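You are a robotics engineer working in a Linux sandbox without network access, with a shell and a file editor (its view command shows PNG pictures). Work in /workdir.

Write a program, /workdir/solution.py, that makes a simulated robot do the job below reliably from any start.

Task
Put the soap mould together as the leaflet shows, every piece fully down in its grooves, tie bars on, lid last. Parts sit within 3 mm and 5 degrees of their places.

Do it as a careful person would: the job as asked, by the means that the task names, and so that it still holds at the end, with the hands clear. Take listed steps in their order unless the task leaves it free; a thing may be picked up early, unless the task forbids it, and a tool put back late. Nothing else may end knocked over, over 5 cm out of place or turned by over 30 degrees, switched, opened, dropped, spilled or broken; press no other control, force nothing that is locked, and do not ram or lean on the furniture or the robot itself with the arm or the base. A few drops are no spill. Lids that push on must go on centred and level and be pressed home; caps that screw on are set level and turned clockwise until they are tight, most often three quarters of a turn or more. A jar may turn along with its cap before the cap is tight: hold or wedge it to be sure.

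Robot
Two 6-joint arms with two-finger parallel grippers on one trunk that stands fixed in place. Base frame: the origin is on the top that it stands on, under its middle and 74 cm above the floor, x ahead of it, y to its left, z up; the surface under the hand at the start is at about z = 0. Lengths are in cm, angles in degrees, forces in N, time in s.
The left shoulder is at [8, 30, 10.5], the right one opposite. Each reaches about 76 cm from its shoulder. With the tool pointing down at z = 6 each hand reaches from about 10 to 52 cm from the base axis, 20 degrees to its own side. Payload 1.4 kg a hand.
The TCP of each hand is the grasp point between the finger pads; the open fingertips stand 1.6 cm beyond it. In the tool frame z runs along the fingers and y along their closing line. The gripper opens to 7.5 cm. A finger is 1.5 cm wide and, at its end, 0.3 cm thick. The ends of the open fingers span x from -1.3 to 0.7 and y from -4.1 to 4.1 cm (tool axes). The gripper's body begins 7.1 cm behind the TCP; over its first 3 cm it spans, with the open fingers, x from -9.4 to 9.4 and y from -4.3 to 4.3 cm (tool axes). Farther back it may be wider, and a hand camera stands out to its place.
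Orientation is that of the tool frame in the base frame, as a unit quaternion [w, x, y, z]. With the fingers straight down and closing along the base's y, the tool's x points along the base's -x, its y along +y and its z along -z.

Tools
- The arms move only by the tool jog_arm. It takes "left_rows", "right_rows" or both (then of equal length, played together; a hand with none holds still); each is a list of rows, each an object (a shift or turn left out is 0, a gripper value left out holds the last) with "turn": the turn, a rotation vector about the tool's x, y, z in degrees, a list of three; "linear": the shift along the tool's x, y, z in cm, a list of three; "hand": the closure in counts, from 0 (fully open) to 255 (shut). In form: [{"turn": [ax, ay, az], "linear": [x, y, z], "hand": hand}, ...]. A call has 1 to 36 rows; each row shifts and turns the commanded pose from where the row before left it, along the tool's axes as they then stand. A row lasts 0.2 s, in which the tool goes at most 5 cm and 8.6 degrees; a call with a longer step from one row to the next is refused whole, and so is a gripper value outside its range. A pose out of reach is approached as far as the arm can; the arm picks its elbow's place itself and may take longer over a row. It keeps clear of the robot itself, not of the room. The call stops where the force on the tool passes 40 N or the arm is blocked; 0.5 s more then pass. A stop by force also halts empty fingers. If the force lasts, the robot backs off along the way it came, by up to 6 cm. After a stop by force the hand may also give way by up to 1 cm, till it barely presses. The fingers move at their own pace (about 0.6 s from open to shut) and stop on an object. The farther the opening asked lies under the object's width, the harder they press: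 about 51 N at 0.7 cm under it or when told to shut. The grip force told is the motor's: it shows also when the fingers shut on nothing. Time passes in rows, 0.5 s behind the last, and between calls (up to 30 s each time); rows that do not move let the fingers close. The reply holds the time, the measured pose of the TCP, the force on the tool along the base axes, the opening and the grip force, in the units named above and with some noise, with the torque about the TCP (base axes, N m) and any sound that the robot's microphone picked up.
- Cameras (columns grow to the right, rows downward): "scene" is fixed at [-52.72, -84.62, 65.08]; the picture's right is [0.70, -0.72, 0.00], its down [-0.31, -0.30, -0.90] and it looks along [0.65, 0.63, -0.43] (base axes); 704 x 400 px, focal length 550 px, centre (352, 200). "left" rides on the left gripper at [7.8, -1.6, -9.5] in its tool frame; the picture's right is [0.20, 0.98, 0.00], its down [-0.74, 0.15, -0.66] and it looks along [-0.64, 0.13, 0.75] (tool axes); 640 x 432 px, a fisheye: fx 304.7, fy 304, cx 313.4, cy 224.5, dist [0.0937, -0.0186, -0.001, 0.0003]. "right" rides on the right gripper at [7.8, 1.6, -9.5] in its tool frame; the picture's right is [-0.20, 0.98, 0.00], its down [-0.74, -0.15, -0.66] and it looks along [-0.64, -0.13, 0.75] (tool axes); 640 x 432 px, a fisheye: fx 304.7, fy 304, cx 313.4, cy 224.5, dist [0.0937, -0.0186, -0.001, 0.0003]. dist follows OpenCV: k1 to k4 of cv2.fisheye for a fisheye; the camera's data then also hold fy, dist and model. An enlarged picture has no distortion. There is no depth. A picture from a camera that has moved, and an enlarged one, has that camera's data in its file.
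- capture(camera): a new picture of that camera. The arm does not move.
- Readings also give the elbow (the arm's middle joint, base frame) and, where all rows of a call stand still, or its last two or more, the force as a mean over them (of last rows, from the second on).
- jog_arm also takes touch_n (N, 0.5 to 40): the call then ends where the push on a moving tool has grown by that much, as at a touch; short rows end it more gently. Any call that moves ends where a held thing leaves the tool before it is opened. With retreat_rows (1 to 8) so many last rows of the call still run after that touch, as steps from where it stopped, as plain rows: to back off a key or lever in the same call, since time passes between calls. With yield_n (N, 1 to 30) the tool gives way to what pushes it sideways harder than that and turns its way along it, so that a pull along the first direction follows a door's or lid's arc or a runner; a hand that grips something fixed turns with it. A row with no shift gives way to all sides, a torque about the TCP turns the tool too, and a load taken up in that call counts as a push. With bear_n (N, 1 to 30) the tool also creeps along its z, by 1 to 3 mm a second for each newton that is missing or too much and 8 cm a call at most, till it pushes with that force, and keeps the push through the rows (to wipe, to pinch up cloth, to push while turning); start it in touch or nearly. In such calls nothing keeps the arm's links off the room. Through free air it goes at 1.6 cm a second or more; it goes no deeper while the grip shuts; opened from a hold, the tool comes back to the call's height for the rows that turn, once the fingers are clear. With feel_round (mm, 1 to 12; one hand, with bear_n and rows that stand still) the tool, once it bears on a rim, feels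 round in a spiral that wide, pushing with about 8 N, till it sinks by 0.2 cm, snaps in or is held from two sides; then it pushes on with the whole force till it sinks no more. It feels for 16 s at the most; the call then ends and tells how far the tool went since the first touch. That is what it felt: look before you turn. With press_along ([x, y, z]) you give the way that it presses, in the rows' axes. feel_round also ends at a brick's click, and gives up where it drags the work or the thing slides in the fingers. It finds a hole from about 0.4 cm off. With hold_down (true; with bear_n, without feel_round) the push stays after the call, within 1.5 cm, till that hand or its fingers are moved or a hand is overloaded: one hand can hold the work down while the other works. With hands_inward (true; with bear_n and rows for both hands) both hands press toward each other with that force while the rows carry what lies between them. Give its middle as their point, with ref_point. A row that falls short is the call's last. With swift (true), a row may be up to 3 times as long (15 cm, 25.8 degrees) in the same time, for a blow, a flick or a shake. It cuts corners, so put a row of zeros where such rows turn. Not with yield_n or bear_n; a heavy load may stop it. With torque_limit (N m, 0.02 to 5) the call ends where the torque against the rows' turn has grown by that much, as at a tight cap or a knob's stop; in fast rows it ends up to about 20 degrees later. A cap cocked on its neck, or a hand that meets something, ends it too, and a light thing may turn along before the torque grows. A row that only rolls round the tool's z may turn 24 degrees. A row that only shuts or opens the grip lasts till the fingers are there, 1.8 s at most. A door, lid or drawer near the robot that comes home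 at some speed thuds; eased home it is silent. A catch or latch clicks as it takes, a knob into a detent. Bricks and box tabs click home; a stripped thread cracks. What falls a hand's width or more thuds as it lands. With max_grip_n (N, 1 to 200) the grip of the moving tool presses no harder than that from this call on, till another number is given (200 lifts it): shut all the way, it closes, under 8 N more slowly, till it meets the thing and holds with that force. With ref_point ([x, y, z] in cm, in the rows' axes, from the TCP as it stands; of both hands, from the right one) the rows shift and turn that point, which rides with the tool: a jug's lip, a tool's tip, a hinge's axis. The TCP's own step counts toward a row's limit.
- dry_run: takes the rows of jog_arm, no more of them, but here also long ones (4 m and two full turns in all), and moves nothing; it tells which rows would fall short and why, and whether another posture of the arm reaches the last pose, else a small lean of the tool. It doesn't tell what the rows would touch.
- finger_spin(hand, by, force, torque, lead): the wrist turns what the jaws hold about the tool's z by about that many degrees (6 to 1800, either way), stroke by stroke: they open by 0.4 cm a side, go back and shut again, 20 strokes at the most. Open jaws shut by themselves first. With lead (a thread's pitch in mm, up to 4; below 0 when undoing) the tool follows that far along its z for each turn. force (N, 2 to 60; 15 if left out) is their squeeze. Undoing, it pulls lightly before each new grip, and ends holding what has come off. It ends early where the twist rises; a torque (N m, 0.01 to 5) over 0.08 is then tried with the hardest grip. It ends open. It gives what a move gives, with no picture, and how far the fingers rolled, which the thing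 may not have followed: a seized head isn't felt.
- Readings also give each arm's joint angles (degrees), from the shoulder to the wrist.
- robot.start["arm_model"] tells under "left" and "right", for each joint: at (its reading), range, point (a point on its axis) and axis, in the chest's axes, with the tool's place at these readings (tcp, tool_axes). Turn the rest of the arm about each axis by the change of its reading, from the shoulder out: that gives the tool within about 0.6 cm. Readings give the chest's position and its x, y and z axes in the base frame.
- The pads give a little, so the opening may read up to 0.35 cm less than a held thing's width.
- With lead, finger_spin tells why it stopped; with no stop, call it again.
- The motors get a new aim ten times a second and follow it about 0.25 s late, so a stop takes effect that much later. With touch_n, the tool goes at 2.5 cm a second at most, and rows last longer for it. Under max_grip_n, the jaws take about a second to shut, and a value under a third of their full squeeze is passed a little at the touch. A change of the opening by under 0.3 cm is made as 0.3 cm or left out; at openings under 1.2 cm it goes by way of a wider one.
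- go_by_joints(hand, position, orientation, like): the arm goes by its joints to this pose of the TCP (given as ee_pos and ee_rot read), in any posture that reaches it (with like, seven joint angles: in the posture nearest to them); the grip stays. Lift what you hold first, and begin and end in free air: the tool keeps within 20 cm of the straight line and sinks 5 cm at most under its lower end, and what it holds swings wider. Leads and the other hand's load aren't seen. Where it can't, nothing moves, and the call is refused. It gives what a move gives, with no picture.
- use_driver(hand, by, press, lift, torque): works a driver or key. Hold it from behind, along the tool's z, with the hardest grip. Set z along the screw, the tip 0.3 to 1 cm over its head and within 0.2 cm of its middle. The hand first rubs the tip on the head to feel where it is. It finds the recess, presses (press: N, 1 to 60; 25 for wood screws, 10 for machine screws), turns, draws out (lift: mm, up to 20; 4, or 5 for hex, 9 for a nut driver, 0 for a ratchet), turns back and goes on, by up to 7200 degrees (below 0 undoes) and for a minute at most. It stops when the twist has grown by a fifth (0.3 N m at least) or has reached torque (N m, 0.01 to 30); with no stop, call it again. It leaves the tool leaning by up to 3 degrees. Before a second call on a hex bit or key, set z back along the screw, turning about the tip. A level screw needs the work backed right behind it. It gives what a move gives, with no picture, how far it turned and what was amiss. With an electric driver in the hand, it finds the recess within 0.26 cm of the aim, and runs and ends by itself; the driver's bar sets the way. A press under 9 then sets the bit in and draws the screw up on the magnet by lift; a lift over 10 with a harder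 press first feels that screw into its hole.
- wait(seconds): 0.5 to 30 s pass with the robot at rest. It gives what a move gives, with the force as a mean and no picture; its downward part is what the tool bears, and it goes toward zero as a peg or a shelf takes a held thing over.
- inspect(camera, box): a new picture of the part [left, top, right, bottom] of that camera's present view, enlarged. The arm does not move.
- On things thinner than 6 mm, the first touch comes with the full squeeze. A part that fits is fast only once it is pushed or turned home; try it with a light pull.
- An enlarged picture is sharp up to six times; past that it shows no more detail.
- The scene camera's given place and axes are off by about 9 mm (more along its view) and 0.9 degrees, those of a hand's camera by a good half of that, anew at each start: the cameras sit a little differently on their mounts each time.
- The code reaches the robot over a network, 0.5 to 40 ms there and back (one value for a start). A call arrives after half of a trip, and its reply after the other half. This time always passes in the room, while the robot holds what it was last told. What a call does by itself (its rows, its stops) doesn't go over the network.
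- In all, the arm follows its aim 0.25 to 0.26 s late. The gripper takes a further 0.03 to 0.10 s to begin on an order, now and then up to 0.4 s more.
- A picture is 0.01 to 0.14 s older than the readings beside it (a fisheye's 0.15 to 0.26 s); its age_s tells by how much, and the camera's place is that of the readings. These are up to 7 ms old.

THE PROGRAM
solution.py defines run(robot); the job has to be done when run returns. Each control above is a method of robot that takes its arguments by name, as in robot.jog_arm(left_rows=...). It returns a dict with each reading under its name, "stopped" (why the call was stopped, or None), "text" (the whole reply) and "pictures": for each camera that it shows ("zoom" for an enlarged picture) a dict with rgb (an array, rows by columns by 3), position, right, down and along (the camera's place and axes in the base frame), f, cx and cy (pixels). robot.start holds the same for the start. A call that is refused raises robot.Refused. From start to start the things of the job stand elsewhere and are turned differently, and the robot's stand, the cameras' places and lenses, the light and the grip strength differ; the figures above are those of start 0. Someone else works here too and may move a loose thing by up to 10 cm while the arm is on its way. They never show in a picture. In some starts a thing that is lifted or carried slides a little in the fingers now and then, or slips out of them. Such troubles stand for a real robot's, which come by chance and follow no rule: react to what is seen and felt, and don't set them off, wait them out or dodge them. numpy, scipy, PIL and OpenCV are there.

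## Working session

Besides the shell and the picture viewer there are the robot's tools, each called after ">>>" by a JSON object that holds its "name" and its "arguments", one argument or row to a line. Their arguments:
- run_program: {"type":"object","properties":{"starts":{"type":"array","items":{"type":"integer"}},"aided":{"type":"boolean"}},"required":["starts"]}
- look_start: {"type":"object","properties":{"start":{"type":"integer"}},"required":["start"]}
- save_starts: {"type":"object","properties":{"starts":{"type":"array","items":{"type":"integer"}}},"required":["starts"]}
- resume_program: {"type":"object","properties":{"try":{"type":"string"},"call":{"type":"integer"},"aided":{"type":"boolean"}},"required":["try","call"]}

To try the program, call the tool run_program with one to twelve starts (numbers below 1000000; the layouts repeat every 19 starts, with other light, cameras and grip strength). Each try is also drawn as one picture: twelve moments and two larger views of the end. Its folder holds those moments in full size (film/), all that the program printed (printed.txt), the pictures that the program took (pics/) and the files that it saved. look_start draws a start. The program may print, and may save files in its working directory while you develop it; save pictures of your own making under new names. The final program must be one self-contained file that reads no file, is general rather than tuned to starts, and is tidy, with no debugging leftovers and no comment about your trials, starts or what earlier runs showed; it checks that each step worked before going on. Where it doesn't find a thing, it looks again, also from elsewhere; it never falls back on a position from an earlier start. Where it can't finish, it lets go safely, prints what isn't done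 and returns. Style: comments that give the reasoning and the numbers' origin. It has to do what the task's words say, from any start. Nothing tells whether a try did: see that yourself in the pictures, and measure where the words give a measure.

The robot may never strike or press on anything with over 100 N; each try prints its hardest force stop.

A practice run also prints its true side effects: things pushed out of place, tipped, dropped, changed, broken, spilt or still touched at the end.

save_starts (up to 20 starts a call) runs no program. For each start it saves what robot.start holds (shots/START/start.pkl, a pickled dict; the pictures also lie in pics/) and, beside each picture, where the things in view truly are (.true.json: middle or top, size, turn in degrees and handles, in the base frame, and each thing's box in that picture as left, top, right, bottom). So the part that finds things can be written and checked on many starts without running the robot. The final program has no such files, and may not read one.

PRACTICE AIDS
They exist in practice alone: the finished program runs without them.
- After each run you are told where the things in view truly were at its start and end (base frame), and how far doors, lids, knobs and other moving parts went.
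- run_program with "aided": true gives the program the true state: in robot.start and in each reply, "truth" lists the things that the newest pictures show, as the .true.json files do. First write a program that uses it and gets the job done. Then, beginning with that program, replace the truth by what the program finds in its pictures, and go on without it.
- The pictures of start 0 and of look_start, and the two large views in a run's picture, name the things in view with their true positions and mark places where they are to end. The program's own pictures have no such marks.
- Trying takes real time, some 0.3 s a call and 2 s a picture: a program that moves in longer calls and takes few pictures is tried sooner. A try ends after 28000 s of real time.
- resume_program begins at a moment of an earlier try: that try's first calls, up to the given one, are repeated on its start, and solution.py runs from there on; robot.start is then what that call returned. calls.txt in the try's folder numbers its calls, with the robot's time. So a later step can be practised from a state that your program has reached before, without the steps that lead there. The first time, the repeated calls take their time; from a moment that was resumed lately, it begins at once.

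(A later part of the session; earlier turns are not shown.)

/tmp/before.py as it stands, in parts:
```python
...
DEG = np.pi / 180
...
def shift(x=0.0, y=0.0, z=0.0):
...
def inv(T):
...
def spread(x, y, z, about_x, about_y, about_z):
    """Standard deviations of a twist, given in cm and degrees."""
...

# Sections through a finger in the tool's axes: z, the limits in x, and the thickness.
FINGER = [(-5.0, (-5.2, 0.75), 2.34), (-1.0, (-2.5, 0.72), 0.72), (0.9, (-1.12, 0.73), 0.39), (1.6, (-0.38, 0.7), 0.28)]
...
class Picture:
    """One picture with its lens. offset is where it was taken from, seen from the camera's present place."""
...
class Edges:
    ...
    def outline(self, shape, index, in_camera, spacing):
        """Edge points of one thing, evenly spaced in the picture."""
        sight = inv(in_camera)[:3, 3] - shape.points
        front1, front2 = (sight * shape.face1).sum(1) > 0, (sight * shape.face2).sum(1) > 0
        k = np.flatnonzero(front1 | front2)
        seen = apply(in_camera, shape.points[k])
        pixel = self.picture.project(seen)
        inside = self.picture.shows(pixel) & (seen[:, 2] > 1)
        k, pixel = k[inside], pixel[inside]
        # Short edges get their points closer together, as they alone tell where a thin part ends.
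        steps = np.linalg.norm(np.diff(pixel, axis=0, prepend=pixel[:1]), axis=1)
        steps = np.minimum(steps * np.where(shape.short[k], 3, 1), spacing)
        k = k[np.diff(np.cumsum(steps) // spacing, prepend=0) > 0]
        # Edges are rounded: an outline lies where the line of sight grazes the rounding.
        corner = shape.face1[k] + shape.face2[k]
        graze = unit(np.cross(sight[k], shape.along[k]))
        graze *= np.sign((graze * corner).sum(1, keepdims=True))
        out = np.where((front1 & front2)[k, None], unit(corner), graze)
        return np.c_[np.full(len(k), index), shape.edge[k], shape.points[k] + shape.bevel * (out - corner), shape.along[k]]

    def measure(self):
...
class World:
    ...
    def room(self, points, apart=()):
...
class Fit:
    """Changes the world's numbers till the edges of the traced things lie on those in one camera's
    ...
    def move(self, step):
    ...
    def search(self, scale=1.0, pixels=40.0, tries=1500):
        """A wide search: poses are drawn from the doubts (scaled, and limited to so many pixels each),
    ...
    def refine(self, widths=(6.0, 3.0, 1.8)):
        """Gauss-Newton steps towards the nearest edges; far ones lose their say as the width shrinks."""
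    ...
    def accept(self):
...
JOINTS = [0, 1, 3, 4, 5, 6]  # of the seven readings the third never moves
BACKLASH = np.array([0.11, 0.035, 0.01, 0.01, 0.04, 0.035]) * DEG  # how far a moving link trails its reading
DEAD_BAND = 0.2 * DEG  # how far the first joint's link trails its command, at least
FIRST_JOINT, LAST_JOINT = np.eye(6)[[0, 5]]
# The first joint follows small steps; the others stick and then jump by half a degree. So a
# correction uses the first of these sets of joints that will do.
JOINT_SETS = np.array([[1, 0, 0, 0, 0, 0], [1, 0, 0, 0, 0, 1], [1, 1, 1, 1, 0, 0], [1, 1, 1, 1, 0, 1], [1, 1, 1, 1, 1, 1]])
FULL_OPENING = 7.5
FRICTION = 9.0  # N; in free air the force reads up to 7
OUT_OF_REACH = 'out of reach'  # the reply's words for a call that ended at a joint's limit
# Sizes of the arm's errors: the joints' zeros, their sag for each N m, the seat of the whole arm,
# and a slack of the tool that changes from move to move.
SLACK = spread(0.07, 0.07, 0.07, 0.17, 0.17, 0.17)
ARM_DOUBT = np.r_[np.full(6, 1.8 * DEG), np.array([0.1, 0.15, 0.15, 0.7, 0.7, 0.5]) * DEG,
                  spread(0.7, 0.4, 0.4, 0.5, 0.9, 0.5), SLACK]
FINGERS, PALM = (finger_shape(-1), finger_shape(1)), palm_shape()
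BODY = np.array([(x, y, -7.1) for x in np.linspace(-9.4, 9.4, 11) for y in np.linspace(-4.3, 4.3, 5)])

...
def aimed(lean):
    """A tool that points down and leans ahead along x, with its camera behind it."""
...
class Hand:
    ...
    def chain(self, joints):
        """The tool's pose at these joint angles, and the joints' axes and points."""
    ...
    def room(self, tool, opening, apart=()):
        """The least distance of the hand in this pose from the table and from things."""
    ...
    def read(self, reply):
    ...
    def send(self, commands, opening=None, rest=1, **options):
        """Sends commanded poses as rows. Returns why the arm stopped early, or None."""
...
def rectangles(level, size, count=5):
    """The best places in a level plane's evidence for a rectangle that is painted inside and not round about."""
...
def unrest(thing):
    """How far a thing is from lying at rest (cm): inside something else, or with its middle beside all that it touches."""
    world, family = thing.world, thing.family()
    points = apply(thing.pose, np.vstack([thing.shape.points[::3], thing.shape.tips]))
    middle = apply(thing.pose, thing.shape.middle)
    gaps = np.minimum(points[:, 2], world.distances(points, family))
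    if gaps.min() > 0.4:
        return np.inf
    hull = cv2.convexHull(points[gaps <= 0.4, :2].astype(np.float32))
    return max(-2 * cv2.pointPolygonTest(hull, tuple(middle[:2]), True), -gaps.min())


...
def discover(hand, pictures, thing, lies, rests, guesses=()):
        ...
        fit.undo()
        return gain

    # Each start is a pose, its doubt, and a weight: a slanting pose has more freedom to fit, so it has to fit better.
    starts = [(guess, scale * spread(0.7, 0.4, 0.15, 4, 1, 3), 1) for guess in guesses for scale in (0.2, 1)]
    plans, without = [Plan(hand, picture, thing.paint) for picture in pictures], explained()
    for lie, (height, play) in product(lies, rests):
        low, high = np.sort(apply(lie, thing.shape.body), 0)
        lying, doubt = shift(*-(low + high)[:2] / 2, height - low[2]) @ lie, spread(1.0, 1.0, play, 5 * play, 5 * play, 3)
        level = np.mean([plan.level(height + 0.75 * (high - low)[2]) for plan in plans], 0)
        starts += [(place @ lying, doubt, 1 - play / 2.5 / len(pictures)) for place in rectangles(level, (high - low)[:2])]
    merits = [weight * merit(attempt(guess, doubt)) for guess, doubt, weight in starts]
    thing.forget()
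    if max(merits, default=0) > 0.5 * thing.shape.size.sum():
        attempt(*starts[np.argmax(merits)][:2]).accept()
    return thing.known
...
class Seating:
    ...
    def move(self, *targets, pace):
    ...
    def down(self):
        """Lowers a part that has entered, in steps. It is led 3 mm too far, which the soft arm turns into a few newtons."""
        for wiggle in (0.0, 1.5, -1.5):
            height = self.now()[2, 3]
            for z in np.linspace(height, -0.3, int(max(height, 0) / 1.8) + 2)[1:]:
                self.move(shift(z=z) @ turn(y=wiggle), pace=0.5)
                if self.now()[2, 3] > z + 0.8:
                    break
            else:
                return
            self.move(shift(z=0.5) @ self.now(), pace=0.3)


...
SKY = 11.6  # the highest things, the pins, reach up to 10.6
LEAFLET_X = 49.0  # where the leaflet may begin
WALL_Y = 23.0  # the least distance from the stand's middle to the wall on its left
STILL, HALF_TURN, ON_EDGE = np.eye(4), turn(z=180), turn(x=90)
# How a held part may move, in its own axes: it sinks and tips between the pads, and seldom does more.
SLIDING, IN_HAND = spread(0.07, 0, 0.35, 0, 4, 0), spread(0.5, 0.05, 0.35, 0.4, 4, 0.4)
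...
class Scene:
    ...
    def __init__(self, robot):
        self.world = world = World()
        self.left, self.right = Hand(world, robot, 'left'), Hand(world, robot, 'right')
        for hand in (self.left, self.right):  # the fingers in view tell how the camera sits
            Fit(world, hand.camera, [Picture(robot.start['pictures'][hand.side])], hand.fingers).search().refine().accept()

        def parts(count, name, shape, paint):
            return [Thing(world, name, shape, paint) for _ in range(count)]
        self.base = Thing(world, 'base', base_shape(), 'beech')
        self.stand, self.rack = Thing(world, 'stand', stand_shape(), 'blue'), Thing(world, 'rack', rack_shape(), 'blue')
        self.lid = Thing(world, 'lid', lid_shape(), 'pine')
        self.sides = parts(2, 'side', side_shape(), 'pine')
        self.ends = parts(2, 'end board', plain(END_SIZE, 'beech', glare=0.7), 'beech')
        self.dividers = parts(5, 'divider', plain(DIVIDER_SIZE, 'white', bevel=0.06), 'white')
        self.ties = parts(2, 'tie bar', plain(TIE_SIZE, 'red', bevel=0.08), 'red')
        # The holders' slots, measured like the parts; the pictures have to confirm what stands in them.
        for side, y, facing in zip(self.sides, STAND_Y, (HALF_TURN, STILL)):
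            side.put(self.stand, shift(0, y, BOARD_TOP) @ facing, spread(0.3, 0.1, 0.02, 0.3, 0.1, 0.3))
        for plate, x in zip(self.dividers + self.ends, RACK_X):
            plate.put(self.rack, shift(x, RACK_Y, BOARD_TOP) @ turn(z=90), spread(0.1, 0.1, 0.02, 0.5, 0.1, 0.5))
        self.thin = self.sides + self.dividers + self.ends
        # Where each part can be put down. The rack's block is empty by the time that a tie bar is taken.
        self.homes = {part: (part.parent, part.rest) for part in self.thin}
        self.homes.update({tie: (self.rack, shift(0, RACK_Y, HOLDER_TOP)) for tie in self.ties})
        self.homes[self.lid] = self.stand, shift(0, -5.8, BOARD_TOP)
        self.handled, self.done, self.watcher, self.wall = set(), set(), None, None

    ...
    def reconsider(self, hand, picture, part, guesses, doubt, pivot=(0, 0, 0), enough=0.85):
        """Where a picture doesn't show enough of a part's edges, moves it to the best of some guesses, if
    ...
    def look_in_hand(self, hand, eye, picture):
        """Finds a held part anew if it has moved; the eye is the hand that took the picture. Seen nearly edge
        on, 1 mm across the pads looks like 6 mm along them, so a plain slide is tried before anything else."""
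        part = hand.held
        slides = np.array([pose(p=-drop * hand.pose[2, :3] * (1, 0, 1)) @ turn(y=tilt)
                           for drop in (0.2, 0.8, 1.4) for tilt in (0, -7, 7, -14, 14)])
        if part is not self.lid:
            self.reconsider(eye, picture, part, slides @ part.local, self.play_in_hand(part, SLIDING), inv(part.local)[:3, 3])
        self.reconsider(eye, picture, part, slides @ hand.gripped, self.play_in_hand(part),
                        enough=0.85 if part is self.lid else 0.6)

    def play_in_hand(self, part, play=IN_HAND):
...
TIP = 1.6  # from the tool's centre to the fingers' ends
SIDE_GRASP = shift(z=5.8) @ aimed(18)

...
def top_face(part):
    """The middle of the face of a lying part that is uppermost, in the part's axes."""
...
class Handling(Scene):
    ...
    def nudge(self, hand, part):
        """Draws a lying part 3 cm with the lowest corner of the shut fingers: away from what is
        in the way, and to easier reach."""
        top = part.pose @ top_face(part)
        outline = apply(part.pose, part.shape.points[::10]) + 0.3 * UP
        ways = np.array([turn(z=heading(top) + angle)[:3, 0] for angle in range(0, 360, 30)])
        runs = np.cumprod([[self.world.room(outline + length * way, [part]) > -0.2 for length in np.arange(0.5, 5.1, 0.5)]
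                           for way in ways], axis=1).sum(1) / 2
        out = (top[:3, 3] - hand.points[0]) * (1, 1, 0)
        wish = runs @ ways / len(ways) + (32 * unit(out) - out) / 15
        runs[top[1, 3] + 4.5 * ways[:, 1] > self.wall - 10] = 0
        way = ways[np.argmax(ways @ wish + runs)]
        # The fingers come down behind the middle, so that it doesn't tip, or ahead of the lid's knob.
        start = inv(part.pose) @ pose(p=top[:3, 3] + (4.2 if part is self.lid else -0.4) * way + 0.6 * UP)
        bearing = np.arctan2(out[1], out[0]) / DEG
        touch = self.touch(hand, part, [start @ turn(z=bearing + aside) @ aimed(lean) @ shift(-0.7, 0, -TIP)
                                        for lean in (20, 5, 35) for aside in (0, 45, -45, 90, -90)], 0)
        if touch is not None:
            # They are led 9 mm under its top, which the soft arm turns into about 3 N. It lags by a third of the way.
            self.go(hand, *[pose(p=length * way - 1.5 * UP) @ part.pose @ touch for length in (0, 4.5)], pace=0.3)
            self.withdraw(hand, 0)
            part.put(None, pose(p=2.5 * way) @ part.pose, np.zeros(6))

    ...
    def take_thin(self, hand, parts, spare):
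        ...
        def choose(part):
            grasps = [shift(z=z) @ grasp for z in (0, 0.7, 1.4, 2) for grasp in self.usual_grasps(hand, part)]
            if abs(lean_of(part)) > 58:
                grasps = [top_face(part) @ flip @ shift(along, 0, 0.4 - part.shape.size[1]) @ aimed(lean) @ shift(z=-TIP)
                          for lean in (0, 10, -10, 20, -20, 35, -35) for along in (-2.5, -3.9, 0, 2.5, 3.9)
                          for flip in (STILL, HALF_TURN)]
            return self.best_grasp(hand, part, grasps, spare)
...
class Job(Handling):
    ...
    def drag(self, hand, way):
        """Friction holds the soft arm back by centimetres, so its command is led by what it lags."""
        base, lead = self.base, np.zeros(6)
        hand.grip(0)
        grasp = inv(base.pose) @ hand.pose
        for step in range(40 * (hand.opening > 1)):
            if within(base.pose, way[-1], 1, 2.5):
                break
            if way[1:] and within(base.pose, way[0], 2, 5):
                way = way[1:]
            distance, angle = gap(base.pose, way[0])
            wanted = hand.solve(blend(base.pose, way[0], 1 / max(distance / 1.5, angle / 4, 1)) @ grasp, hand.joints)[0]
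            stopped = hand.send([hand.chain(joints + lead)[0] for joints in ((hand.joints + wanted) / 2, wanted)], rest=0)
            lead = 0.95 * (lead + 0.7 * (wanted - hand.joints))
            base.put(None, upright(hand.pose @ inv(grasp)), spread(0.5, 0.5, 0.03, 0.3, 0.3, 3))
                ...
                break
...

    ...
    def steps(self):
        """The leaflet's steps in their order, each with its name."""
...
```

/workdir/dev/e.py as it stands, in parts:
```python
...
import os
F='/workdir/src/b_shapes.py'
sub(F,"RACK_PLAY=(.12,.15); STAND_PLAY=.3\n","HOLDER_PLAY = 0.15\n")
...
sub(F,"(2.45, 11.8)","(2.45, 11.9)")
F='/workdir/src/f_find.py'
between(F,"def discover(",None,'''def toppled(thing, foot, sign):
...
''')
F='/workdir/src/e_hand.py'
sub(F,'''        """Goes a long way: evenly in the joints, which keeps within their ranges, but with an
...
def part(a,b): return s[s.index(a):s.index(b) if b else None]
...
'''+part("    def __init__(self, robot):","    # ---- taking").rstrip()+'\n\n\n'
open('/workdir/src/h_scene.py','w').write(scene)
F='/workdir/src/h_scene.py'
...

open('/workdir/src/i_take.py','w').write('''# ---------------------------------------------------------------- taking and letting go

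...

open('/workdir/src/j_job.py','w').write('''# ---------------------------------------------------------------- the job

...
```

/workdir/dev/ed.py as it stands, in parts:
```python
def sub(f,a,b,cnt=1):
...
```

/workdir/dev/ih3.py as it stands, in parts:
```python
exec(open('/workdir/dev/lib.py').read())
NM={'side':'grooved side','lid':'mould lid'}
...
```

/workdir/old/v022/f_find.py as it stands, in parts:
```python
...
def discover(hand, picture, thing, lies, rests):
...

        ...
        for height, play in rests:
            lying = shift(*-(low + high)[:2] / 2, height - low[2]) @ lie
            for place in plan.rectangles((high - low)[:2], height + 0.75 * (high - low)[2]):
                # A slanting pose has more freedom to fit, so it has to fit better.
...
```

View /workdir/runs/055_start226/film.png

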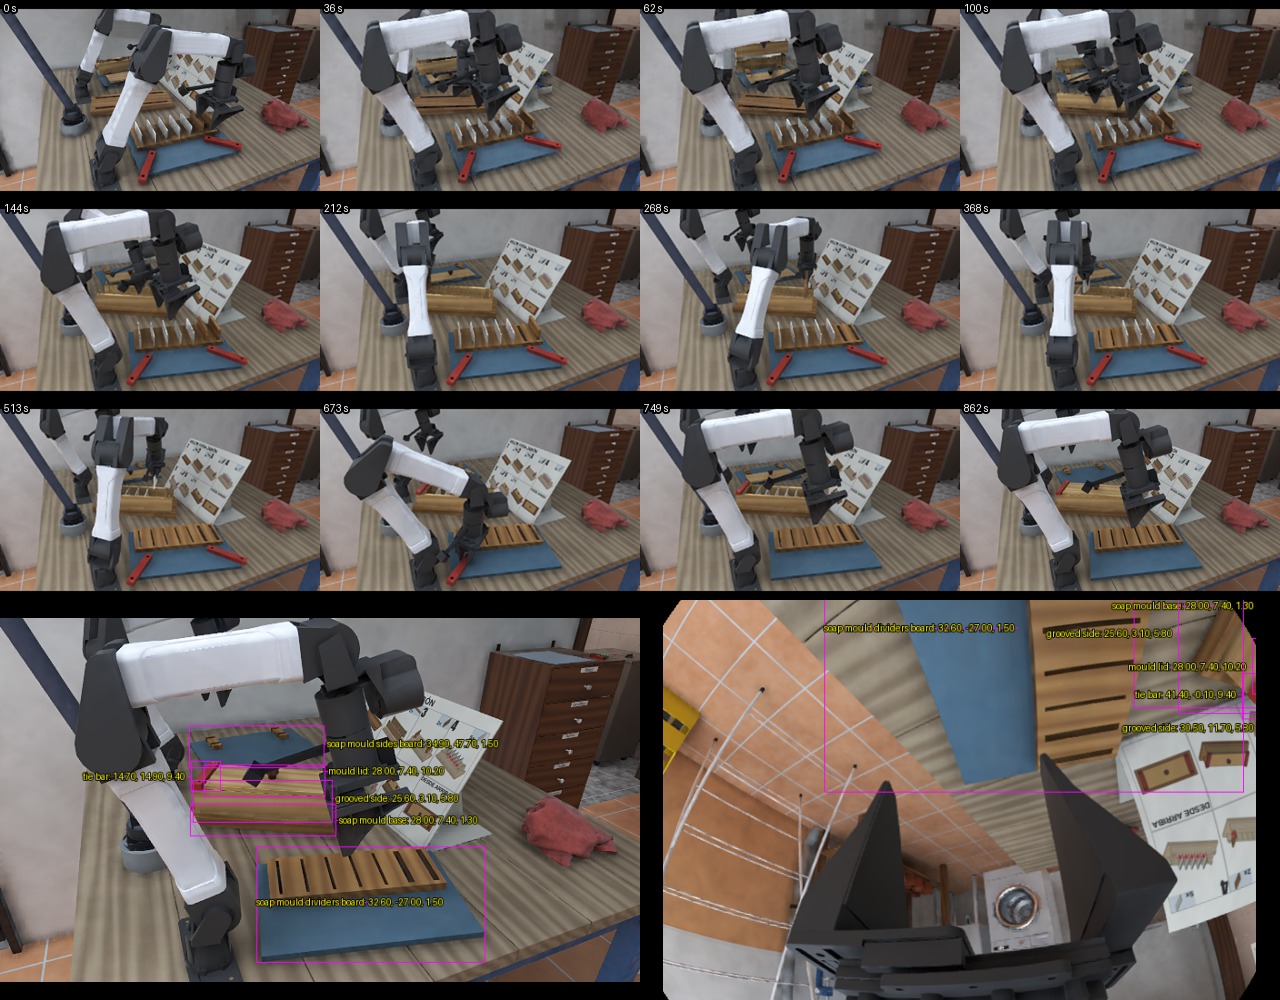

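```bash
cd /workdir/src; cat > /tmp/ed1.py <<'EOF'
import sys; sys.path.insert(0,'/workdir/dev')
from ed import sub
sub('c_vision.py',"        return np.c_[np.full(len(k), index), shape.edge[k], shape.points[k] + shape.bevel * (out - corner), shape.along[k]]",
"        return np.c_[np.full(len(k), index), shape.edge[k], shape.points[k] + shape.bevel * (out - corner),\n                     shape.along[k]]")
sub('e_hand.py',"JOINT_SETS = np.array([[1, 0, 0, 0, 0, 0], [1, 0, 0, 0, 0, 1], [1, 1, 1, 1, 0, 0], [1, 1, 1, 1, 0, 1], [1, 1, 1, 1, 1, 1]])",
"JOINT_SETS = np.array([[1, 0, 0, 0, 0, 0], [1, 0, 0, 0, 0, 1], [1, 1, 1, 1, 0, 0], [1, 1, 1, 1, 0, 1],\n                       [1, 1, 1, 1, 1, 1]])")
sub('f_find.py','"""How far a thing is from lying at rest (cm): inside something else, or with its middle beside all that it touches."""',
'"""How far a thing is from lying at rest (cm): inside something, or with its middle beside all that it touches."""')
sub('f_find.py',"        lying, doubt = shift(*-(low + high)[:2] / 2, height - low[2]) @ lie, spread(1.0, 1.0, play, 5 * play, 5 * play, 3)",
"        lying = shift(*-(low + high)[:2] / 2, height - low[2]) @ lie\n        doubt = spread(1.0, 1.0, play, 5 * play, 5 * play, 3)")
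sub('f_find.py',"        starts += [(place @ lying, doubt, 1 - play / 2.5 / len(pictures)) for place in rectangles(level, (high - low)[:2])]",
"        starts += [(place @ lying, doubt, 1 - play / 2.5 / len(pictures))\n                   for place in rectangles(level, (high - low)[:2])]")
sub('g_seat.py','"""Lowers a part that has entered, in steps. It is led 3 mm too far, which the soft arm turns into a few newtons."""',
'"""Lowers a part that has entered, in steps. It is led 3 mm too far, which the soft arm\n        turns into a few newtons."""')
sub('h_scene.py',"            Fit(world, hand.camera, [Picture(robot.start['pictures'][hand.side])], hand.fingers).search().refine().accept()",
"            picture = Picture(robot.start['pictures'][hand.side])\n            Fit(world, hand.camera, [picture], hand.fingers).search().refine().accept()")
sub('h_scene.py',"            self.reconsider(eye, picture, part, slides @ part.local, self.play_in_hand(part, SLIDING), inv(part.local)[:3, 3])",
"            self.reconsider(eye, picture, part, slides @ part.local, self.play_in_hand(part, SLIDING),\n                            pivot=inv(part.local)[:3, 3])")
sub('i_take.py',"""        runs = np.cumprod([[self.world.room(outline + length * way, [part]) > -0.2 for length in np.arange(0.5, 5.1, 0.5)]
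                           for way in ways], axis=1).sum(1) / 2""",
"""        runs = np.cumprod([[self.world.room(outline + length * way, [part]) > -0.2
                            for length in np.arange(0.5, 5.1, 0.5)] for way in ways], axis=1).sum(1) / 2""")
sub('i_take.py',"""                grasps = [top_face(part) @ flip @ shift(along, 0, 0.4 - part.shape.size[1]) @ aimed(lean) @ shift(z=-TIP)
                          for lean in (0, 10, -10, 20, -20, 35, -35) for along in (-2.5, -3.9, 0, 2.5, 3.9)
                          for flip in (STILL, HALF_TURN)]""",
"""                grasps = [top_face(part) @ flip @ shift(along, 0, 0.4 - part.shape.size[1]) @ aimed(lean)
                          @ shift(z=-TIP) for lean in (0, 10, -10, 20, -20, 35, -35)
                          for along in (-2.5, -3.9, 0, 2.5, 3.9) for flip in (STILL, HALF_TURN)]""")
sub('j_job.py',"            stopped = hand.send([hand.chain(joints + lead)[0] for joints in ((hand.joints + wanted) / 2, wanted)], rest=0)",
"            path = (hand.joints + wanted) / 2, wanted\n            stopped = hand.send([hand.chain(joints + lead)[0] for joints in path], rest=0)")

# where the numbers come from
sub('e_hand.py',"""BACKLASH = np.array([0.11, 0.035, 0.01, 0.01, 0.04, 0.035]) * DEG  # how far a moving link trails its reading
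DEAD_BAND = 0.2 * DEG  # how far the first joint's link trails its command, at least
""","""# The joints' play, measured by comparing the hand camera's motion with the readings.
BACKLASH = np.array([0.11, 0.035, 0.01, 0.01, 0.04, 0.035]) * DEG  # how far a moving link trails its reading
DEAD_BAND = 0.2 * DEG  # how far the first joint's link trails its command, at least
""")
sub('e_hand.py',"""# Sizes of the arm's errors: the joints' zeros, their sag for each N m, the seat of the whole arm,
# and a slack of the tool that changes from move to move.
""","""# Sizes of the arm's errors: the joints' zeros, their sag for each N m, the seat of the whole arm,
# and a slack of the tool that changes from move to move. Together they give the 2 to 6 degrees
# that the robot's description names.
""")
sub('e_hand.py',"""BODY = np.array([(x, y, -7.1)""","""# The front of the gripper's body, from the robot's description.
BODY = np.array([(x, y, -7.1)""")
sub('b_shapes.py',"# Sections through a finger in the tool's axes: z, the limits in x, and the thickness.",
"# Sections through a finger in the tool's axes, measured in the hand camera: z, the limits in x, and the thickness.")
sub('h_scene.py',"""LEAFLET_X = 49.0  # where the leaflet may begin
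WALL_Y = 23.0  # the least distance from the stand's middle to the wall on its left
""","""# Two limits of the workplace that the hands keep to, measured in pictures of it.
LEAFLET_X = 49.0  # where the leaflet may begin
WALL_Y = 23.0  # the least distance from the stand's middle to the wall on its left
""")
sub('i_take.py',"""SIDE_GRASP = shift(z=5.8) @ aimed(18)""","""SIDE_GRASP = shift(z=5.8) @ aimed(18)  # 15 mm under the side's top, which keeps the fingers clear of the base""")
EOF
python3 /tmp/ed1.py; cd ..; cat src/[a-z]_*.py > solution.py; python3 -m py_compile solution.py; awk 'length>120 {print FILENAME": "FNR": "length}' src/*.py
python3 - <<'EOF'
import ast,difflib
def norm(f):
    t=ast.parse(open(f).read())
    for n in ast.walk(t):
        if isinstance(n,(ast.FunctionDef,ast.ClassDef,ast.Module)) and n.body and isinstance(n.body[0],ast.Expr) and isinstance(getattr(n.body[0],'value',None),ast.Constant): n.body[0].value.value=''
    return ast.unparse(t).splitlines()
print('\n'.join(l[:200] for l in difflib.unified_diff(norm('/tmp/before.py'),norm('/workdir/solution.py'),lineterm='',n=0)))
# unused names
import re
src=open('/workdir/solution.py').read(); t=ast.parse(src)
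names=[n.name for n in ast.walk(t) if isinstance(n,(ast.FunctionDef,ast.ClassDef))]+[x.id for n in t.body if isinstance(n,ast.Assign) for tt in n.targets for x in ast.walk(tt) if isinstance(x,ast.Name)]
print('unused',[n for n in set(names) if len(re.findall(r'\b'+n+r'\b',src))<2])
EOF
cp solution.py old/final_b.py
```

```text
--- 
+++ 
@@ -1021 +1021,2 @@
-        lying, doubt = (shift(*-(low + high)[:2] / 2, height - low[2]) @ lie, spread(1.0, 1.0, play, 5 * play, 5 * play, 3))
+        lying = shift(*-(low + high)[:2] / 2, height - low[2]) @ lie
+        doubt = spread(1.0, 1.0, play, 5 * play, 5 * play, 3)
@@ -1212 +1213,2 @@
-            Fit(world, hand.camera, [Picture(robot.start['pictures'][hand.side])], hand.fingers).search().refine().accept()
+            picture = Picture(robot.start['pictures'][hand.side])
+            Fit(world, hand.camera, [picture], hand.fingers).search().refine().accept()
@@ -1396 +1398 @@
-            self.reconsider(eye, picture, part, slides @ part.local, self.play_in_hand(part, SLIDING), inv(part.local)[:3, 3])
+            self.reconsider(eye, picture, part, slides @ part.local, self.play_in_hand(part, SLIDING), pivot=inv(part.local)[:3, 3])
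@@ -1755 +1757,2 @@
-            stopped = hand.send([hand.chain(joints + lead)[0] for joints in ((hand.joints + wanted) / 2, wanted)], rest=0)
+            path = ((hand.joints + wanted) / 2, wanted)
+            stopped = hand.send([hand.chain(joints + lead)[0] for joints in path], rest=0)
unused []
```

>>> {"name": "run_program", "arguments": {
  "starts": [232,233,234,235,236,237,238,239,240,241,242,243]
}}

```text
start 232: the program ran to its end; ended at 717 s after 594 calls; force stops 0; side effects: none; picture: runs/056_start232/film.png
truly, at the start (base frame, cm): soap mould base middle [30.3, 7.3, 1.3], turned -172.0 degrees; grooved side middle [40.7, 49.6, 6.0], turned -7.0 degrees; grooved side middle [40.1, 44.2, 6.0], turned 173.0 degrees; mould lid middle [38.9, 33.9, 3.4], turned -7.0 degrees; end board middle [50.5, -26.5, 4.4], turned 0.0 degrees; end board middle [45.9, -26.5, 4.4], turned 0.0 degrees; divider middle [41.3, -26.5, 4.2], turned 0.0 degrees; divider middle [36.7, -26.5, 4.2], turned 0.0 degrees; divider middle [32.1, -26.5, 4.2], turned 0.0 degrees; divider middle [27.5, -26.5, 4.2], turned 0.0 degrees; divider middle [22.9, -26.5, 4.2], turned 0.0 degrees; tie bar middle [24.7, -36.0, 2.2], turned 103.0 degrees; tie bar middle [21.4, -42.3, 2.2], turned 95.0 degrees; soap mould dividers board middle [36.5, -31.5, 1.5], turned -90.0 degrees; soap mould sides board middle [39.6, 39.7, 1.5], turned -97.0 degrees; leaflet middle [64.5, 2.0, 13.3], turned -90.0 degrees
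truly, at the end (base frame, cm): soap mould base middle [28.1, 6.3, 1.3], turned 147.0 degrees; grooved side middle [30.8, 10.4, 5.8], turned -33.0 degrees; grooved side middle [25.4, 2.1, 5.8], turned 147.0 degrees; mould lid middle [28.2, 6.1, 10.2], turned -33.0 degrees; tie bar middle [41.0, -2.0, 9.4], turned 147.0 degrees; tie bar middle [15.2, 14.5, 9.4], turned 147.0 degrees; soap mould dividers board middle [36.5, -31.5, 1.5], turned -90.0 degrees; soap mould sides board middle [39.6, 39.7, 1.5], turned -96.0 degrees
The soap mould is put together.

start 233: the program ran to its end; ended at 768 s after 558 calls; force stops 0; side effects: none; picture: runs/056_start233/film.png
truly, at the start (base frame, cm): soap mould base middle [21.0, -3.1, 1.3], turned -64.0 degrees; grooved side middle [36.4, 44.0, 6.0], turned -8.0 degrees; grooved side middle [35.6, 38.5, 6.0], turned 172.0 degrees; mould lid middle [34.1, 28.3, 3.4], turned -8.0 degrees; end board middle [50.5, -31.5, 4.4], turned 0.0 degrees; end board middle [45.9, -31.5, 4.4], turned 0.0 degrees; divider middle [41.3, -31.5, 4.2], turned 0.0 degrees; divider middle [36.7, -31.5, 4.2], turned 0.0 degrees; divider middle [32.1, -31.5, 4.2], turned 0.0 degrees; divider middle [27.5, -31.5, 4.2], turned 0.0 degrees; divider middle [22.9, -31.5, 4.2], turned 0.0 degrees; tie bar middle [29.6, -50.7, 0.8], turned -90.0 degrees; tie bar middle [43.0, -46.0, 2.2], turned -4.0 degrees; soap mould dividers board middle [36.5, -36.5, 1.5], turned -90.0 degrees; soap mould sides board middle [34.9, 34.1, 1.5], turned -98.0 degrees; leaflet middle [64.5, -3.0, 13.3], turned -90.0 degrees
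truly, at the end (base frame, cm): soap mould base middle [27.8, 6.1, 1.3], turned -27.0 degrees; grooved side middle [30.1, 10.5, 5.8], turned -27.0 degrees; grooved side middle [25.5, 1.6, 5.8], turned 153.0 degrees; mould lid middle [27.7, 6.0, 10.2], turned -27.0 degrees; tie bar middle [14.1, 12.9, 9.4], turned -27.0 degrees; tie bar middle [41.4, -0.9, 9.4], turned 153.0 degrees; soap mould sides board middle [34.9, 34.1, 1.5], turned -98.0 degrees; soap mould dividers board middle [36.5, -36.5, 1.5], turned -90.0 degrees
The soap mould is put together.

start 234: the program ran to its end; ended at 799 s after 626 calls; force stops 0; side effects: none; picture: runs/056_start234/film.png
truly, at the start (base frame, cm): soap mould base middle [30.6, 1.1, 1.3], turned -4.0 degrees; grooved side middle [40.4, 55.0, 6.0], turned -6.0 degrees; grooved side middle [39.8, 49.5, 6.0], turned 174.0 degrees; mould lid middle [35.8, 34.0, 3.4], turned -34.0 degrees; end board middle [50.9, -22.4, 4.4], turned 0.0 degrees; end board middle [46.3, -22.3, 4.4], turned 0.0 degrees; divider middle [41.7, -22.3, 4.2], turned 0.0 degrees; divider middle [37.1, -22.3, 4.2], turned 0.0 degrees; divider middle [32.5, -22.2, 4.2], turned 0.0 degrees; divider middle [27.9, -22.2, 4.2], turned 0.0 degrees; divider middle [23.3, -22.1, 4.2], turned 0.0 degrees; tie bar middle [33.3, -36.2, 2.2], turned -20.0 degrees; tie bar middle [50.2, -40.3, 0.8], turned -85.0 degrees; soap mould dividers board middle [36.8, -27.3, 1.5], turned -90.0 degrees; soap mould sides board middle [39.3, 45.0, 1.5], turned -96.0 degrees; leaflet middle [64.5, 7.0, 13.3], turned -90.0 degrees
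truly, at the end (base frame, cm): soap mould base middle [27.8, 5.8, 1.3], turned -34.0 degrees; grooved side middle [30.6, 9.8, 5.8], turned -34.0 degrees; grooved side middle [25.0, 1.7, 5.8], turned 146.0 degrees; mould lid middle [27.8, 5.7, 10.2], turned -34.0 degrees; end board middle [16.6, 13.3, 5.6], turned -35.0 degrees; tie bar middle [15.1, 14.4, 9.4], turned -34.0 degrees; tie bar middle [40.4, -2.8, 9.4], turned -35.0 degrees; soap mould dividers board middle [36.8, -27.3, 1.5], turned -90.0 degrees; soap mould sides board middle [39.3, 45.0, 1.5], turned -96.0 degrees
The soap mould is put together.

start 235: the program ran to its end; ended at 772 s after 887 calls; force stops 0; side effects: none; picture: runs/056_start235/film.png
truly, at the start (base frame, cm): soap mould base middle [25.6, 7.6, 1.3], turned 85.0 degrees; grooved side middle [34.8, 53.8, 6.0], turned -1.0 degrees; grooved side middle [34.7, 48.3, 6.0], turned 179.0 degrees; mould lid middle [34.6, 38.0, 3.4], turned -1.0 degrees; end board middle [50.5, -21.5, 4.4], turned 0.0 degrees; end board middle [45.9, -21.5, 4.4], turned 0.0 degrees; divider middle [41.3, -21.5, 4.2], turned 0.0 degrees; divider middle [36.7, -21.5, 4.2], turned 0.0 degrees; divider middle [32.1, -21.5, 4.2], turned 0.0 degrees; divider middle [27.5, -21.5, 4.2], turned 0.0 degrees; divider middle [22.9, -21.5, 4.2], turned 0.0 degrees; tie bar middle [21.1, -36.7, 2.2], turned 82.0 degrees; tie bar middle [36.7, -34.7, 2.2], turned 125.0 degrees; soap mould dividers board middle [36.5, -26.5, 1.5], turned -90.0 degrees; soap mould sides board middle [34.7, 43.8, 1.5], turned -91.0 degrees; leaflet middle [63.8, 7.4, 13.3], turned -90.0 degrees
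truly, at the end (base frame, cm): soap mould base middle [26.9, 6.6, 1.3], turned 151.0 degrees; grooved side middle [29.4, 10.9, 5.8], turned -29.0 degrees; grooved side middle [24.4, 2.3, 5.8], turned 151.0 degrees; mould lid middle [26.9, 6.5, 10.2], turned -29.0 degrees; tie bar middle [40.2, -0.9, 9.4], turned 150.0 degrees; tie bar middle [13.5, 14.1, 9.4], turned 150.0 degrees; soap mould sides board middle [34.7, 43.8, 1.5], turned -91.0 degrees; soap mould dividers board middle [36.5, -26.5, 1.5], turned -90.0 degrees
The soap mould is put together.

start 236: the program ran to its end; ended at 740 s after 599 calls; force stops 0; side effects: none; picture: runs/056_start236/film.png
truly, at the start (base frame, cm): soap mould base middle [26.7, 0.3, 1.3], turned -174.0 degrees; grooved side middle [37.0, 52.3, 6.0], turned -1.0 degrees; grooved side middle [36.9, 46.8, 6.0], turned 179.0 degrees; mould lid middle [34.6, 27.7, 3.2], turned 146.0 degrees; end board middle [50.5, -21.5, 4.4], turned 0.0 degrees; end board middle [45.9, -21.5, 4.4], turned 0.0 degrees; divider middle [41.3, -21.5, 4.2], turned 0.0 degrees; divider middle [36.7, -21.5, 4.2], turned 0.0 degrees; divider middle [32.1, -21.5, 4.2], turned 0.0 degrees; divider middle [27.5, -21.5, 4.2], turned 0.0 degrees; divider middle [22.9, -21.5, 4.2], turned 0.0 degrees; tie bar middle [40.1, -36.8, 2.2], turned -88.0 degrees; tie bar middle [20.4, -34.0, 2.2], turned 120.0 degrees; soap mould dividers board middle [36.5, -26.5, 1.5], turned -90.0 degrees; soap mould sides board middle [36.9, 42.3, 1.5], turned -91.0 degrees; leaflet middle [64.5, 7.0, 13.3], turned -90.0 degrees
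truly, at the end (base frame, cm): soap mould base middle [27.7, 5.6, 1.3], turned 148.0 degrees; grooved side middle [30.4, 9.8, 5.8], turned -32.0 degrees; grooved side middle [25.1, 1.3, 5.8], turned 148.0 degrees; mould lid middle [27.7, 5.5, 10.2], turned 149.0 degrees; tie bar middle [14.7, 13.6, 9.4], turned -32.0 degrees; tie bar middle [40.8, -2.4, 9.4], turned 147.0 degrees; soap mould sides board middle [36.9, 42.3, 1.5], turned -91.0 degrees; soap mould dividers board middle [36.5, -26.5, 1.5], turned -90.0 degrees
The soap mould is put together.

start 237: the program ran to its end; ended at 776 s after 616 calls; force stops 0; side effects: none; picture: runs/056_start237/film.png
truly, at the start (base frame, cm): soap mould base middle [25.7, 0.8, 1.3], turned 14.0 degrees; grooved side middle [37.4, 43.2, 6.0], turned -2.0 degrees; grooved side middle [37.2, 37.7, 6.0], turned 178.0 degrees; mould lid middle [36.5, 25.1, 3.4], turned 178.0 degrees; end board middle [50.5, -31.5, 4.4], turned 0.0 degrees; end board middle [45.9, -31.5, 4.4], turned 0.0 degrees; divider middle [41.3, -31.5, 4.2], turned 0.0 degrees; divider middle [36.7, -31.5, 4.2], turned 0.0 degrees; divider middle [32.1, -31.5, 4.2], turned 0.0 degrees; divider middle [27.5, -31.5, 4.2], turned 0.0 degrees; divider middle [22.9, -31.5, 4.2], turned 0.0 degrees; tie bar middle [28.6, -47.0, 2.2], turned -80.0 degrees; tie bar middle [53.3, -47.5, 2.2], turned 89.0 degrees; soap mould sides board middle [37.0, 33.2, 1.5], turned -92.0 degrees; soap mould dividers board middle [36.5, -36.5, 1.5], turned -90.0 degrees; leaflet middle [64.3, -2.7, 13.3], turned -89.0 degrees
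truly, at the end (base frame, cm): soap mould base middle [27.7, 3.4, 1.3], turned -33.0 degrees; grooved side middle [30.4, 7.5, 5.8], turned -33.0 degrees; grooved side middle [25.0, -0.7, 5.8], turned 147.0 degrees; mould lid middle [27.7, 3.3, 10.2], turned 147.0 degrees; tie bar middle [14.8, 11.8, 9.4], turned -33.0 degrees; tie bar middle [40.5, -4.9, 9.4], turned 147.0 degrees; soap mould sides board middle [37.0, 33.2, 1.5], turned -92.0 degrees; soap mould dividers board middle [36.5, -36.5, 1.5], turned -90.0 degrees
The soap mould is put together.

start 238: the program ran to its end; ended at 833 s after 683 calls; force stops 0; side effects: none; picture: runs/056_start238/film.png
truly, at the start (base frame, cm): soap mould base middle [29.4, -0.7, 1.3], turned -173.0 degrees; grooved side middle [41.0, 49.8, 6.0], turned -6.0 degrees; grooved side middle [40.4, 44.3, 6.0], turned 174.0 degrees; mould lid middle [36.8, 27.8, 3.4], turned -128.0 degrees; end board middle [50.5, -26.5, 4.4], turned 0.0 degrees; end board middle [45.9, -26.5, 4.4], turned 0.0 degrees; divider middle [41.3, -26.5, 4.2], turned 0.0 degrees; divider middle [36.7, -26.5, 4.2], turned 0.0 degrees; divider middle [32.1, -26.5, 4.2], turned 0.0 degrees; divider middle [27.5, -26.5, 4.2], turned 0.0 degrees; divider middle [22.9, -26.5, 4.2], turned 0.0 degrees; tie bar middle [15.4, -36.9, 0.8], turned -178.0 degrees; tie bar middle [39.9, -41.8, 2.2], turned -158.0 degrees; soap mould dividers board middle [36.5, -31.5, 1.5], turned -90.0 degrees; soap mould sides board middle [39.9, 39.9, 1.5], turned -96.0 degrees; leaflet middle [64.5, 2.0, 13.3], turned -90.0 degrees
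truly, at the end (base frame, cm): soap mould base middle [28.3, 4.0, 1.3], turned 143.0 degrees; grooved side middle [31.3, 7.9, 5.8], turned -37.0 degrees; grooved side middle [25.3, 0.1, 5.8], turned 143.0 degrees; mould lid middle [28.3, 3.9, 10.2], turned 143.0 degrees; tie bar middle [40.5, -5.1, 9.4], turned -37.0 degrees; tie bar middle [16.0, 13.2, 9.4], turned -37.0 degrees; soap mould dividers board middle [36.5, -31.5, 1.5], turned -90.0 degrees; soap mould sides board middle [39.9, 39.9, 1.5], turned -96.0 degrees
The soap mould is put together.

start 239: the program ran to its end; ended at 681 s after 541 calls; force stops 0; side effects: none; picture: runs/056_start239/film.png
truly, at the start (base frame, cm): soap mould base middle [31.8, 2.3, 1.3], turned 163.0 degrees; grooved side middle [33.7, 51.5, 6.0], turned 5.0 degrees; grooved side middle [34.2, 46.0, 6.0], turned -175.0 degrees; mould lid middle [38.1, 27.2, 3.0], turned 178.0 degrees; end board middle [50.5, -21.5, 4.4], turned 0.0 degrees; end board middle [45.9, -21.5, 4.4], turned 0.0 degrees; divider middle [41.3, -21.5, 4.2], turned 0.0 degrees; divider middle [36.7, -21.5, 4.2], turned 0.0 degrees; divider middle [32.1, -21.5, 4.2], turned 0.0 degrees; divider middle [27.5, -21.5, 4.2], turned 0.0 degrees; divider middle [22.9, -21.5, 4.2], turned 0.0 degrees; tie bar middle [43.7, -31.0, 2.2], turned -78.0 degrees; tie bar middle [37.3, -36.8, 2.2], turned -88.0 degrees; soap mould dividers board middle [36.5, -26.5, 1.5], turned -90.0 degrees; soap mould sides board middle [34.5, 41.5, 1.5], turned -85.0 degrees; leaflet middle [64.5, 7.0, 13.3], turned -90.0 degrees
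truly, at the end (base frame, cm): soap mould base middle [29.5, 6.0, 1.3], turned 146.0 degrees; grooved side middle [32.2, 10.1, 5.8], turned -34.0 degrees; grooved side middle [26.7, 1.9, 5.8], turned 146.0 degrees; mould lid middle [29.3, 6.1, 10.2], turned 147.0 degrees; tie bar middle [42.1, -2.4, 9.4], turned -34.0 degrees; tie bar middle [16.8, 14.5, 9.4], turned -34.0 degrees; soap mould sides board middle [34.5, 41.5, 1.5], turned -85.0 degrees; soap mould dividers board middle [36.5, -26.5, 1.5], turned -90.0 degrees
The soap mould is put together.

start 240: the program ran to its end; ended at 710 s after 577 calls; force stops 0; side effects: none; picture: runs/056_start240/film.png
truly, at the start (base frame, cm): soap mould base middle [29.4, 7.3, 1.3], turned -27.0 degrees; grooved side middle [35.3, 53.9, 6.0], turned 5.0 degrees; grooved side middle [35.8, 48.5, 6.0], turned -175.0 degrees; mould lid middle [36.8, 38.2, 3.4], turned 5.0 degrees; end board middle [49.8, -20.3, 4.4], turned -5.0 degrees; end board middle [45.2, -19.9, 4.4], turned -5.0 degrees; divider middle [40.6, -19.5, 4.2], turned -5.0 degrees; divider middle [36.0, -19.1, 4.2], turned -5.0 degrees; divider middle [31.5, -18.7, 4.2], turned -5.0 degrees; divider middle [26.9, -18.3, 4.2], turned -5.0 degrees; divider middle [22.3, -18.0, 4.2], turned -5.0 degrees; tie bar middle [20.3, -31.4, 2.2], turned -176.0 degrees; tie bar middle [51.0, -31.9, 2.2], turned -75.0 degrees; soap mould dividers board middle [35.4, -24.1, 1.5], turned -95.0 degrees; soap mould sides board middle [36.2, 44.0, 1.5], turned -85.0 degrees; leaflet middle [64.5, 7.0, 13.3], turned -90.0 degrees
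truly, at the end (base frame, cm): soap mould base middle [28.6, 5.8, 1.3], turned -34.0 degrees; grooved side middle [31.4, 9.9, 5.8], turned -34.0 degrees; grooved side middle [25.7, 1.7, 5.8], turned 146.0 degrees; mould lid middle [28.5, 5.8, 10.2], turned -33.0 degrees; tie bar middle [15.9, 14.3, 9.4], turned -34.0 degrees; tie bar middle [41.2, -2.7, 9.4], turned -34.0 degrees; soap mould sides board middle [36.2, 44.0, 1.5], turned -85.0 degrees; soap mould dividers board middle [35.4, -24.1, 1.5], turned -95.0 degrees
The soap mould is put together.

start 241: the program ran to its end; ended at 726 s after 588 calls; force stops 0; side effects: none; picture: runs/056_start241/film.png
truly, at the start (base frame, cm): soap mould base middle [28.6, 4.9, 1.3], turned 177.0 degrees; grooved side middle [35.6, 51.1, 6.0], turned -4.0 degrees; grooved side middle [35.2, 45.6, 6.0], turned 176.0 degrees; mould lid middle [35.5, 26.5, 3.2], turned -156.0 degrees; end board middle [52.3, -22.3, 4.4], turned -1.0 degrees; end board middle [47.7, -22.2, 4.4], turned -1.0 degrees; divider middle [43.1, -22.1, 4.2], turned -1.0 degrees; divider middle [38.5, -22.0, 4.2], turned -1.0 degrees; divider middle [33.9, -21.8, 4.2], turned -1.0 degrees; divider middle [29.3, -21.7, 4.2], turned -1.0 degrees; divider middle [24.7, -21.6, 4.2], turned -1.0 degrees; tie bar middle [34.5, -38.1, 2.2], turned 102.0 degrees; tie bar middle [50.4, -30.6, 2.2], turned 94.0 degrees; soap mould dividers board middle [38.1, -26.9, 1.5], turned -91.0 degrees; soap mould sides board middle [34.9, 41.1, 1.5], turned -94.0 degrees; leaflet middle [64.5, 7.0, 13.3], turned -90.0 degrees
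truly, at the end (base frame, cm): soap mould base middle [26.2, 3.0, 1.3], turned 150.0 degrees; grooved side middle [28.7, 7.3, 5.8], turned -30.0 degrees; grooved side middle [23.6, -1.2, 5.8], turned 150.0 degrees; mould lid middle [26.2, 2.9, 10.2], turned 150.0 degrees; tie bar middle [12.9, 10.7, 9.4], turned 150.0 degrees; tie bar middle [39.4, -4.6, 9.4], turned 149.0 degrees; soap mould sides board middle [34.9, 41.1, 1.5], turned -94.0 degrees; soap mould dividers board middle [38.1, -26.9, 1.5], turned -91.0 degrees
The soap mould is put together.

start 242: the program ran to its end; ended at 718 s after 568 calls; force stops 0; side effects: none; picture: runs/056_start242/film.png
truly, at the start (base frame, cm): soap mould base middle [27.3, 7.2, 1.3], turned 15.0 degrees; grooved side middle [35.1, 52.9, 6.0], turned -2.0 degrees; grooved side middle [34.9, 47.4, 6.0], turned 178.0 degrees; mould lid middle [34.6, 37.1, 3.4], turned -2.0 degrees; end board middle [50.5, -21.5, 4.4], turned 0.0 degrees; end board middle [45.9, -21.5, 4.4], turned 0.0 degrees; divider middle [41.3, -21.5, 4.2], turned 0.0 degrees; divider middle [36.7, -21.5, 4.2], turned 0.0 degrees; divider middle [32.1, -21.5, 4.2], turned 0.0 degrees; divider middle [27.5, -21.5, 4.2], turned 0.0 degrees; divider middle [22.9, -21.5, 4.2], turned 0.0 degrees; tie bar middle [22.7, -36.7, 2.2], turned 121.0 degrees; tie bar middle [51.0, -37.3, 2.2], turned 153.0 degrees; soap mould dividers board middle [36.5, -26.5, 1.5], turned -90.0 degrees; soap mould sides board middle [34.8, 42.9, 1.5], turned -92.0 degrees; leaflet middle [64.5, 7.0, 13.3], turned -90.0 degrees
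truly, at the end (base frame, cm): soap mould base middle [28.4, 5.9, 1.3], turned -33.0 degrees; grooved side middle [31.2, 10.0, 5.8], turned -33.0 degrees; grooved side middle [25.7, 1.8, 5.8], turned 147.0 degrees; mould lid middle [28.5, 5.8, 10.2], turned -33.0 degrees; tie bar middle [15.7, 14.3, 9.4], turned 146.0 degrees; tie bar middle [41.2, -2.4, 9.4], turned 146.0 degrees; soap mould sides board middle [34.8, 42.9, 1.5], turned -92.0 degrees; soap mould dividers board middle [36.5, -26.5, 1.5], turned -90.0 degrees
The soap mould is put together.

start 243: the program ran to its end; ended at 805 s after 630 calls; force stops 0; side effects: none; picture: runs/056_start243/film.png
truly, at the start (base frame, cm): soap mould base middle [31.4, 11.6, 1.3], turned -82.0 degrees; grooved side middle [35.6, 58.8, 6.0], turned 2.0 degrees; grooved side middle [35.8, 53.3, 6.0], turned -178.0 degrees; mould lid middle [36.1, 43.0, 3.4], turned 2.0 degrees; end board middle [50.5, -17.3, 4.4], turned 1.0 degrees; end board middle [45.9, -17.3, 4.4], turned 1.0 degrees; divider middle [41.3, -17.4, 4.2], turned 1.0 degrees; divider middle [36.7, -17.5, 4.2], turned 1.0 degrees; divider middle [32.1, -17.5, 4.2], turned 1.0 degrees; divider middle [27.5, -17.6, 4.2], turned 1.0 degrees; divider middle [22.9, -17.7, 4.2], turned 1.0 degrees; tie bar middle [20.5, -31.3, 2.2], turned 37.0 degrees; tie bar middle [52.9, -30.0, 2.2], turned 41.0 degrees; soap mould dividers board middle [36.6, -22.5, 1.5], turned -89.0 degrees; soap mould sides board middle [35.9, 48.8, 1.5], turned -88.0 degrees; leaflet middle [64.5, 12.0, 13.3], turned -90.0 degrees
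truly, at the end (base frame, cm): soap mould base middle [26.5, 8.2, 1.3], turned -28.0 degrees; grooved side middle [28.9, 12.5, 5.8], turned -28.0 degrees; grooved side middle [24.1, 3.8, 5.8], turned 152.0 degrees; mould lid middle [26.6, 8.1, 10.2], turned -28.0 degrees; tie bar middle [40.0, 0.9, 9.4], turned 151.0 degrees; tie bar middle [13.1, 15.4, 9.4], turned 151.0 degrees; soap mould dividers board middle [36.6, -22.5, 1.5], turned -89.0 degrees; soap mould sides board middle [35.9, 48.8, 1.5], turned -88.0 degrees
The soap mould is put together.
```

```bash
cd /workdir; cmp solution.py old/final_b.py && echo same; for s in $(seq 232 243); do echo -n "$s: "; tr '\n' '|' < runs/056_start$s/printed.txt; echo; done; ls runs/056_start232/pics | tail -40; tail -60 runs/056_start232/calls.txt | tr '\n' ';'
```

```text
same
232: The soap mould is put together.|
233: The soap mould is put together.|
234: The soap mould is put together.|
235: The soap mould is put together.|
236: The soap mould is put together.|
237: The soap mould is put together.|
238: The soap mould is put together.|
239: The soap mould is put together.|
240: The soap mould is put together.|
241: The soap mould is put together.|
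242: The soap mould is put together.|
243: The soap mould is put together.|
615_right.json
615_right.png
616_zoom.json
616_zoom.png
617_zoom.json
617_zoom.png
618_left.json
618_left.png
620_right.json
620_right.png
621_zoom.json
621_zoom.png
622_zoom.json
622_zoom.png
623_left.json
623_left.png
625_right.json
625_right.png
626_zoom.json
626_zoom.png
627_zoom.json
627_zoom.png
628_left.json
628_left.png
631_right.json
631_right.png
632_zoom.json
632_zoom.png
633_zoom.json
633_zoom.png
634_left.json
634_left.png
639_right.json
639_right.png
640_zoom.json
640_zoom.png
641_zoom.json
641_zoom.png
642_left.json
642_left.png
535 666.0 s capture;536 667.5 s jog_arm;537 667.5 s capture;538 669.4 s jog_arm;539 669.4 s capture;540 671.6 s jog_arm;541 673.1 s jog_arm;542 675.0 s jog_arm;543 675.0 s capture;544 676.3 s jog_arm;545 679.0 s jog_arm;546 682.5 s jog_arm;547 682.5 s capture;548 682.8 s inspect;549 682.8 s inspect;550 683.1 s capture;551 684.8 s jog_arm;552 684.8 s capture;553 685.1 s inspect;554 685.2 s inspect;555 685.4 s capture;556 687.1 s jog_arm;557 688.7 s jog_arm;558 690.2 s jog_arm;559 690.2 s capture;560 690.5 s inspect;561 690.5 s inspect;562 690.7 s capture;563 691.8 s jog_arm;564 693.3 s jog_arm;565 694.8 s jog_arm;566 694.8 s capture;567 695.0 s inspect;568 695.0 s inspect;569 695.2 s capture;570 696.9 s jog_arm;571 696.9 s capture;572 697.3 s inspect;573 697.3 s inspect;574 697.5 s capture;575 699.2 s jog_arm;576 699.2 s capture;577 699.7 s inspect;578 699.8 s inspect;579 700.0 s capture;580 701.8 s jog_arm;581 701.8 s capture;582 702.1 s inspect;583 702.1 s inspect;584 702.3 s capture;585 703.5 s jog_arm;586 704.4 s jog_arm;587 706.3 s jog_arm;588 707.8 s jog_arm;589 707.8 s capture;590 708.1 s inspect;591 708.1 s inspect;592 708.3 s capture;593 713.0 s jog_arm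;594 716.5 s jog_arm;
```

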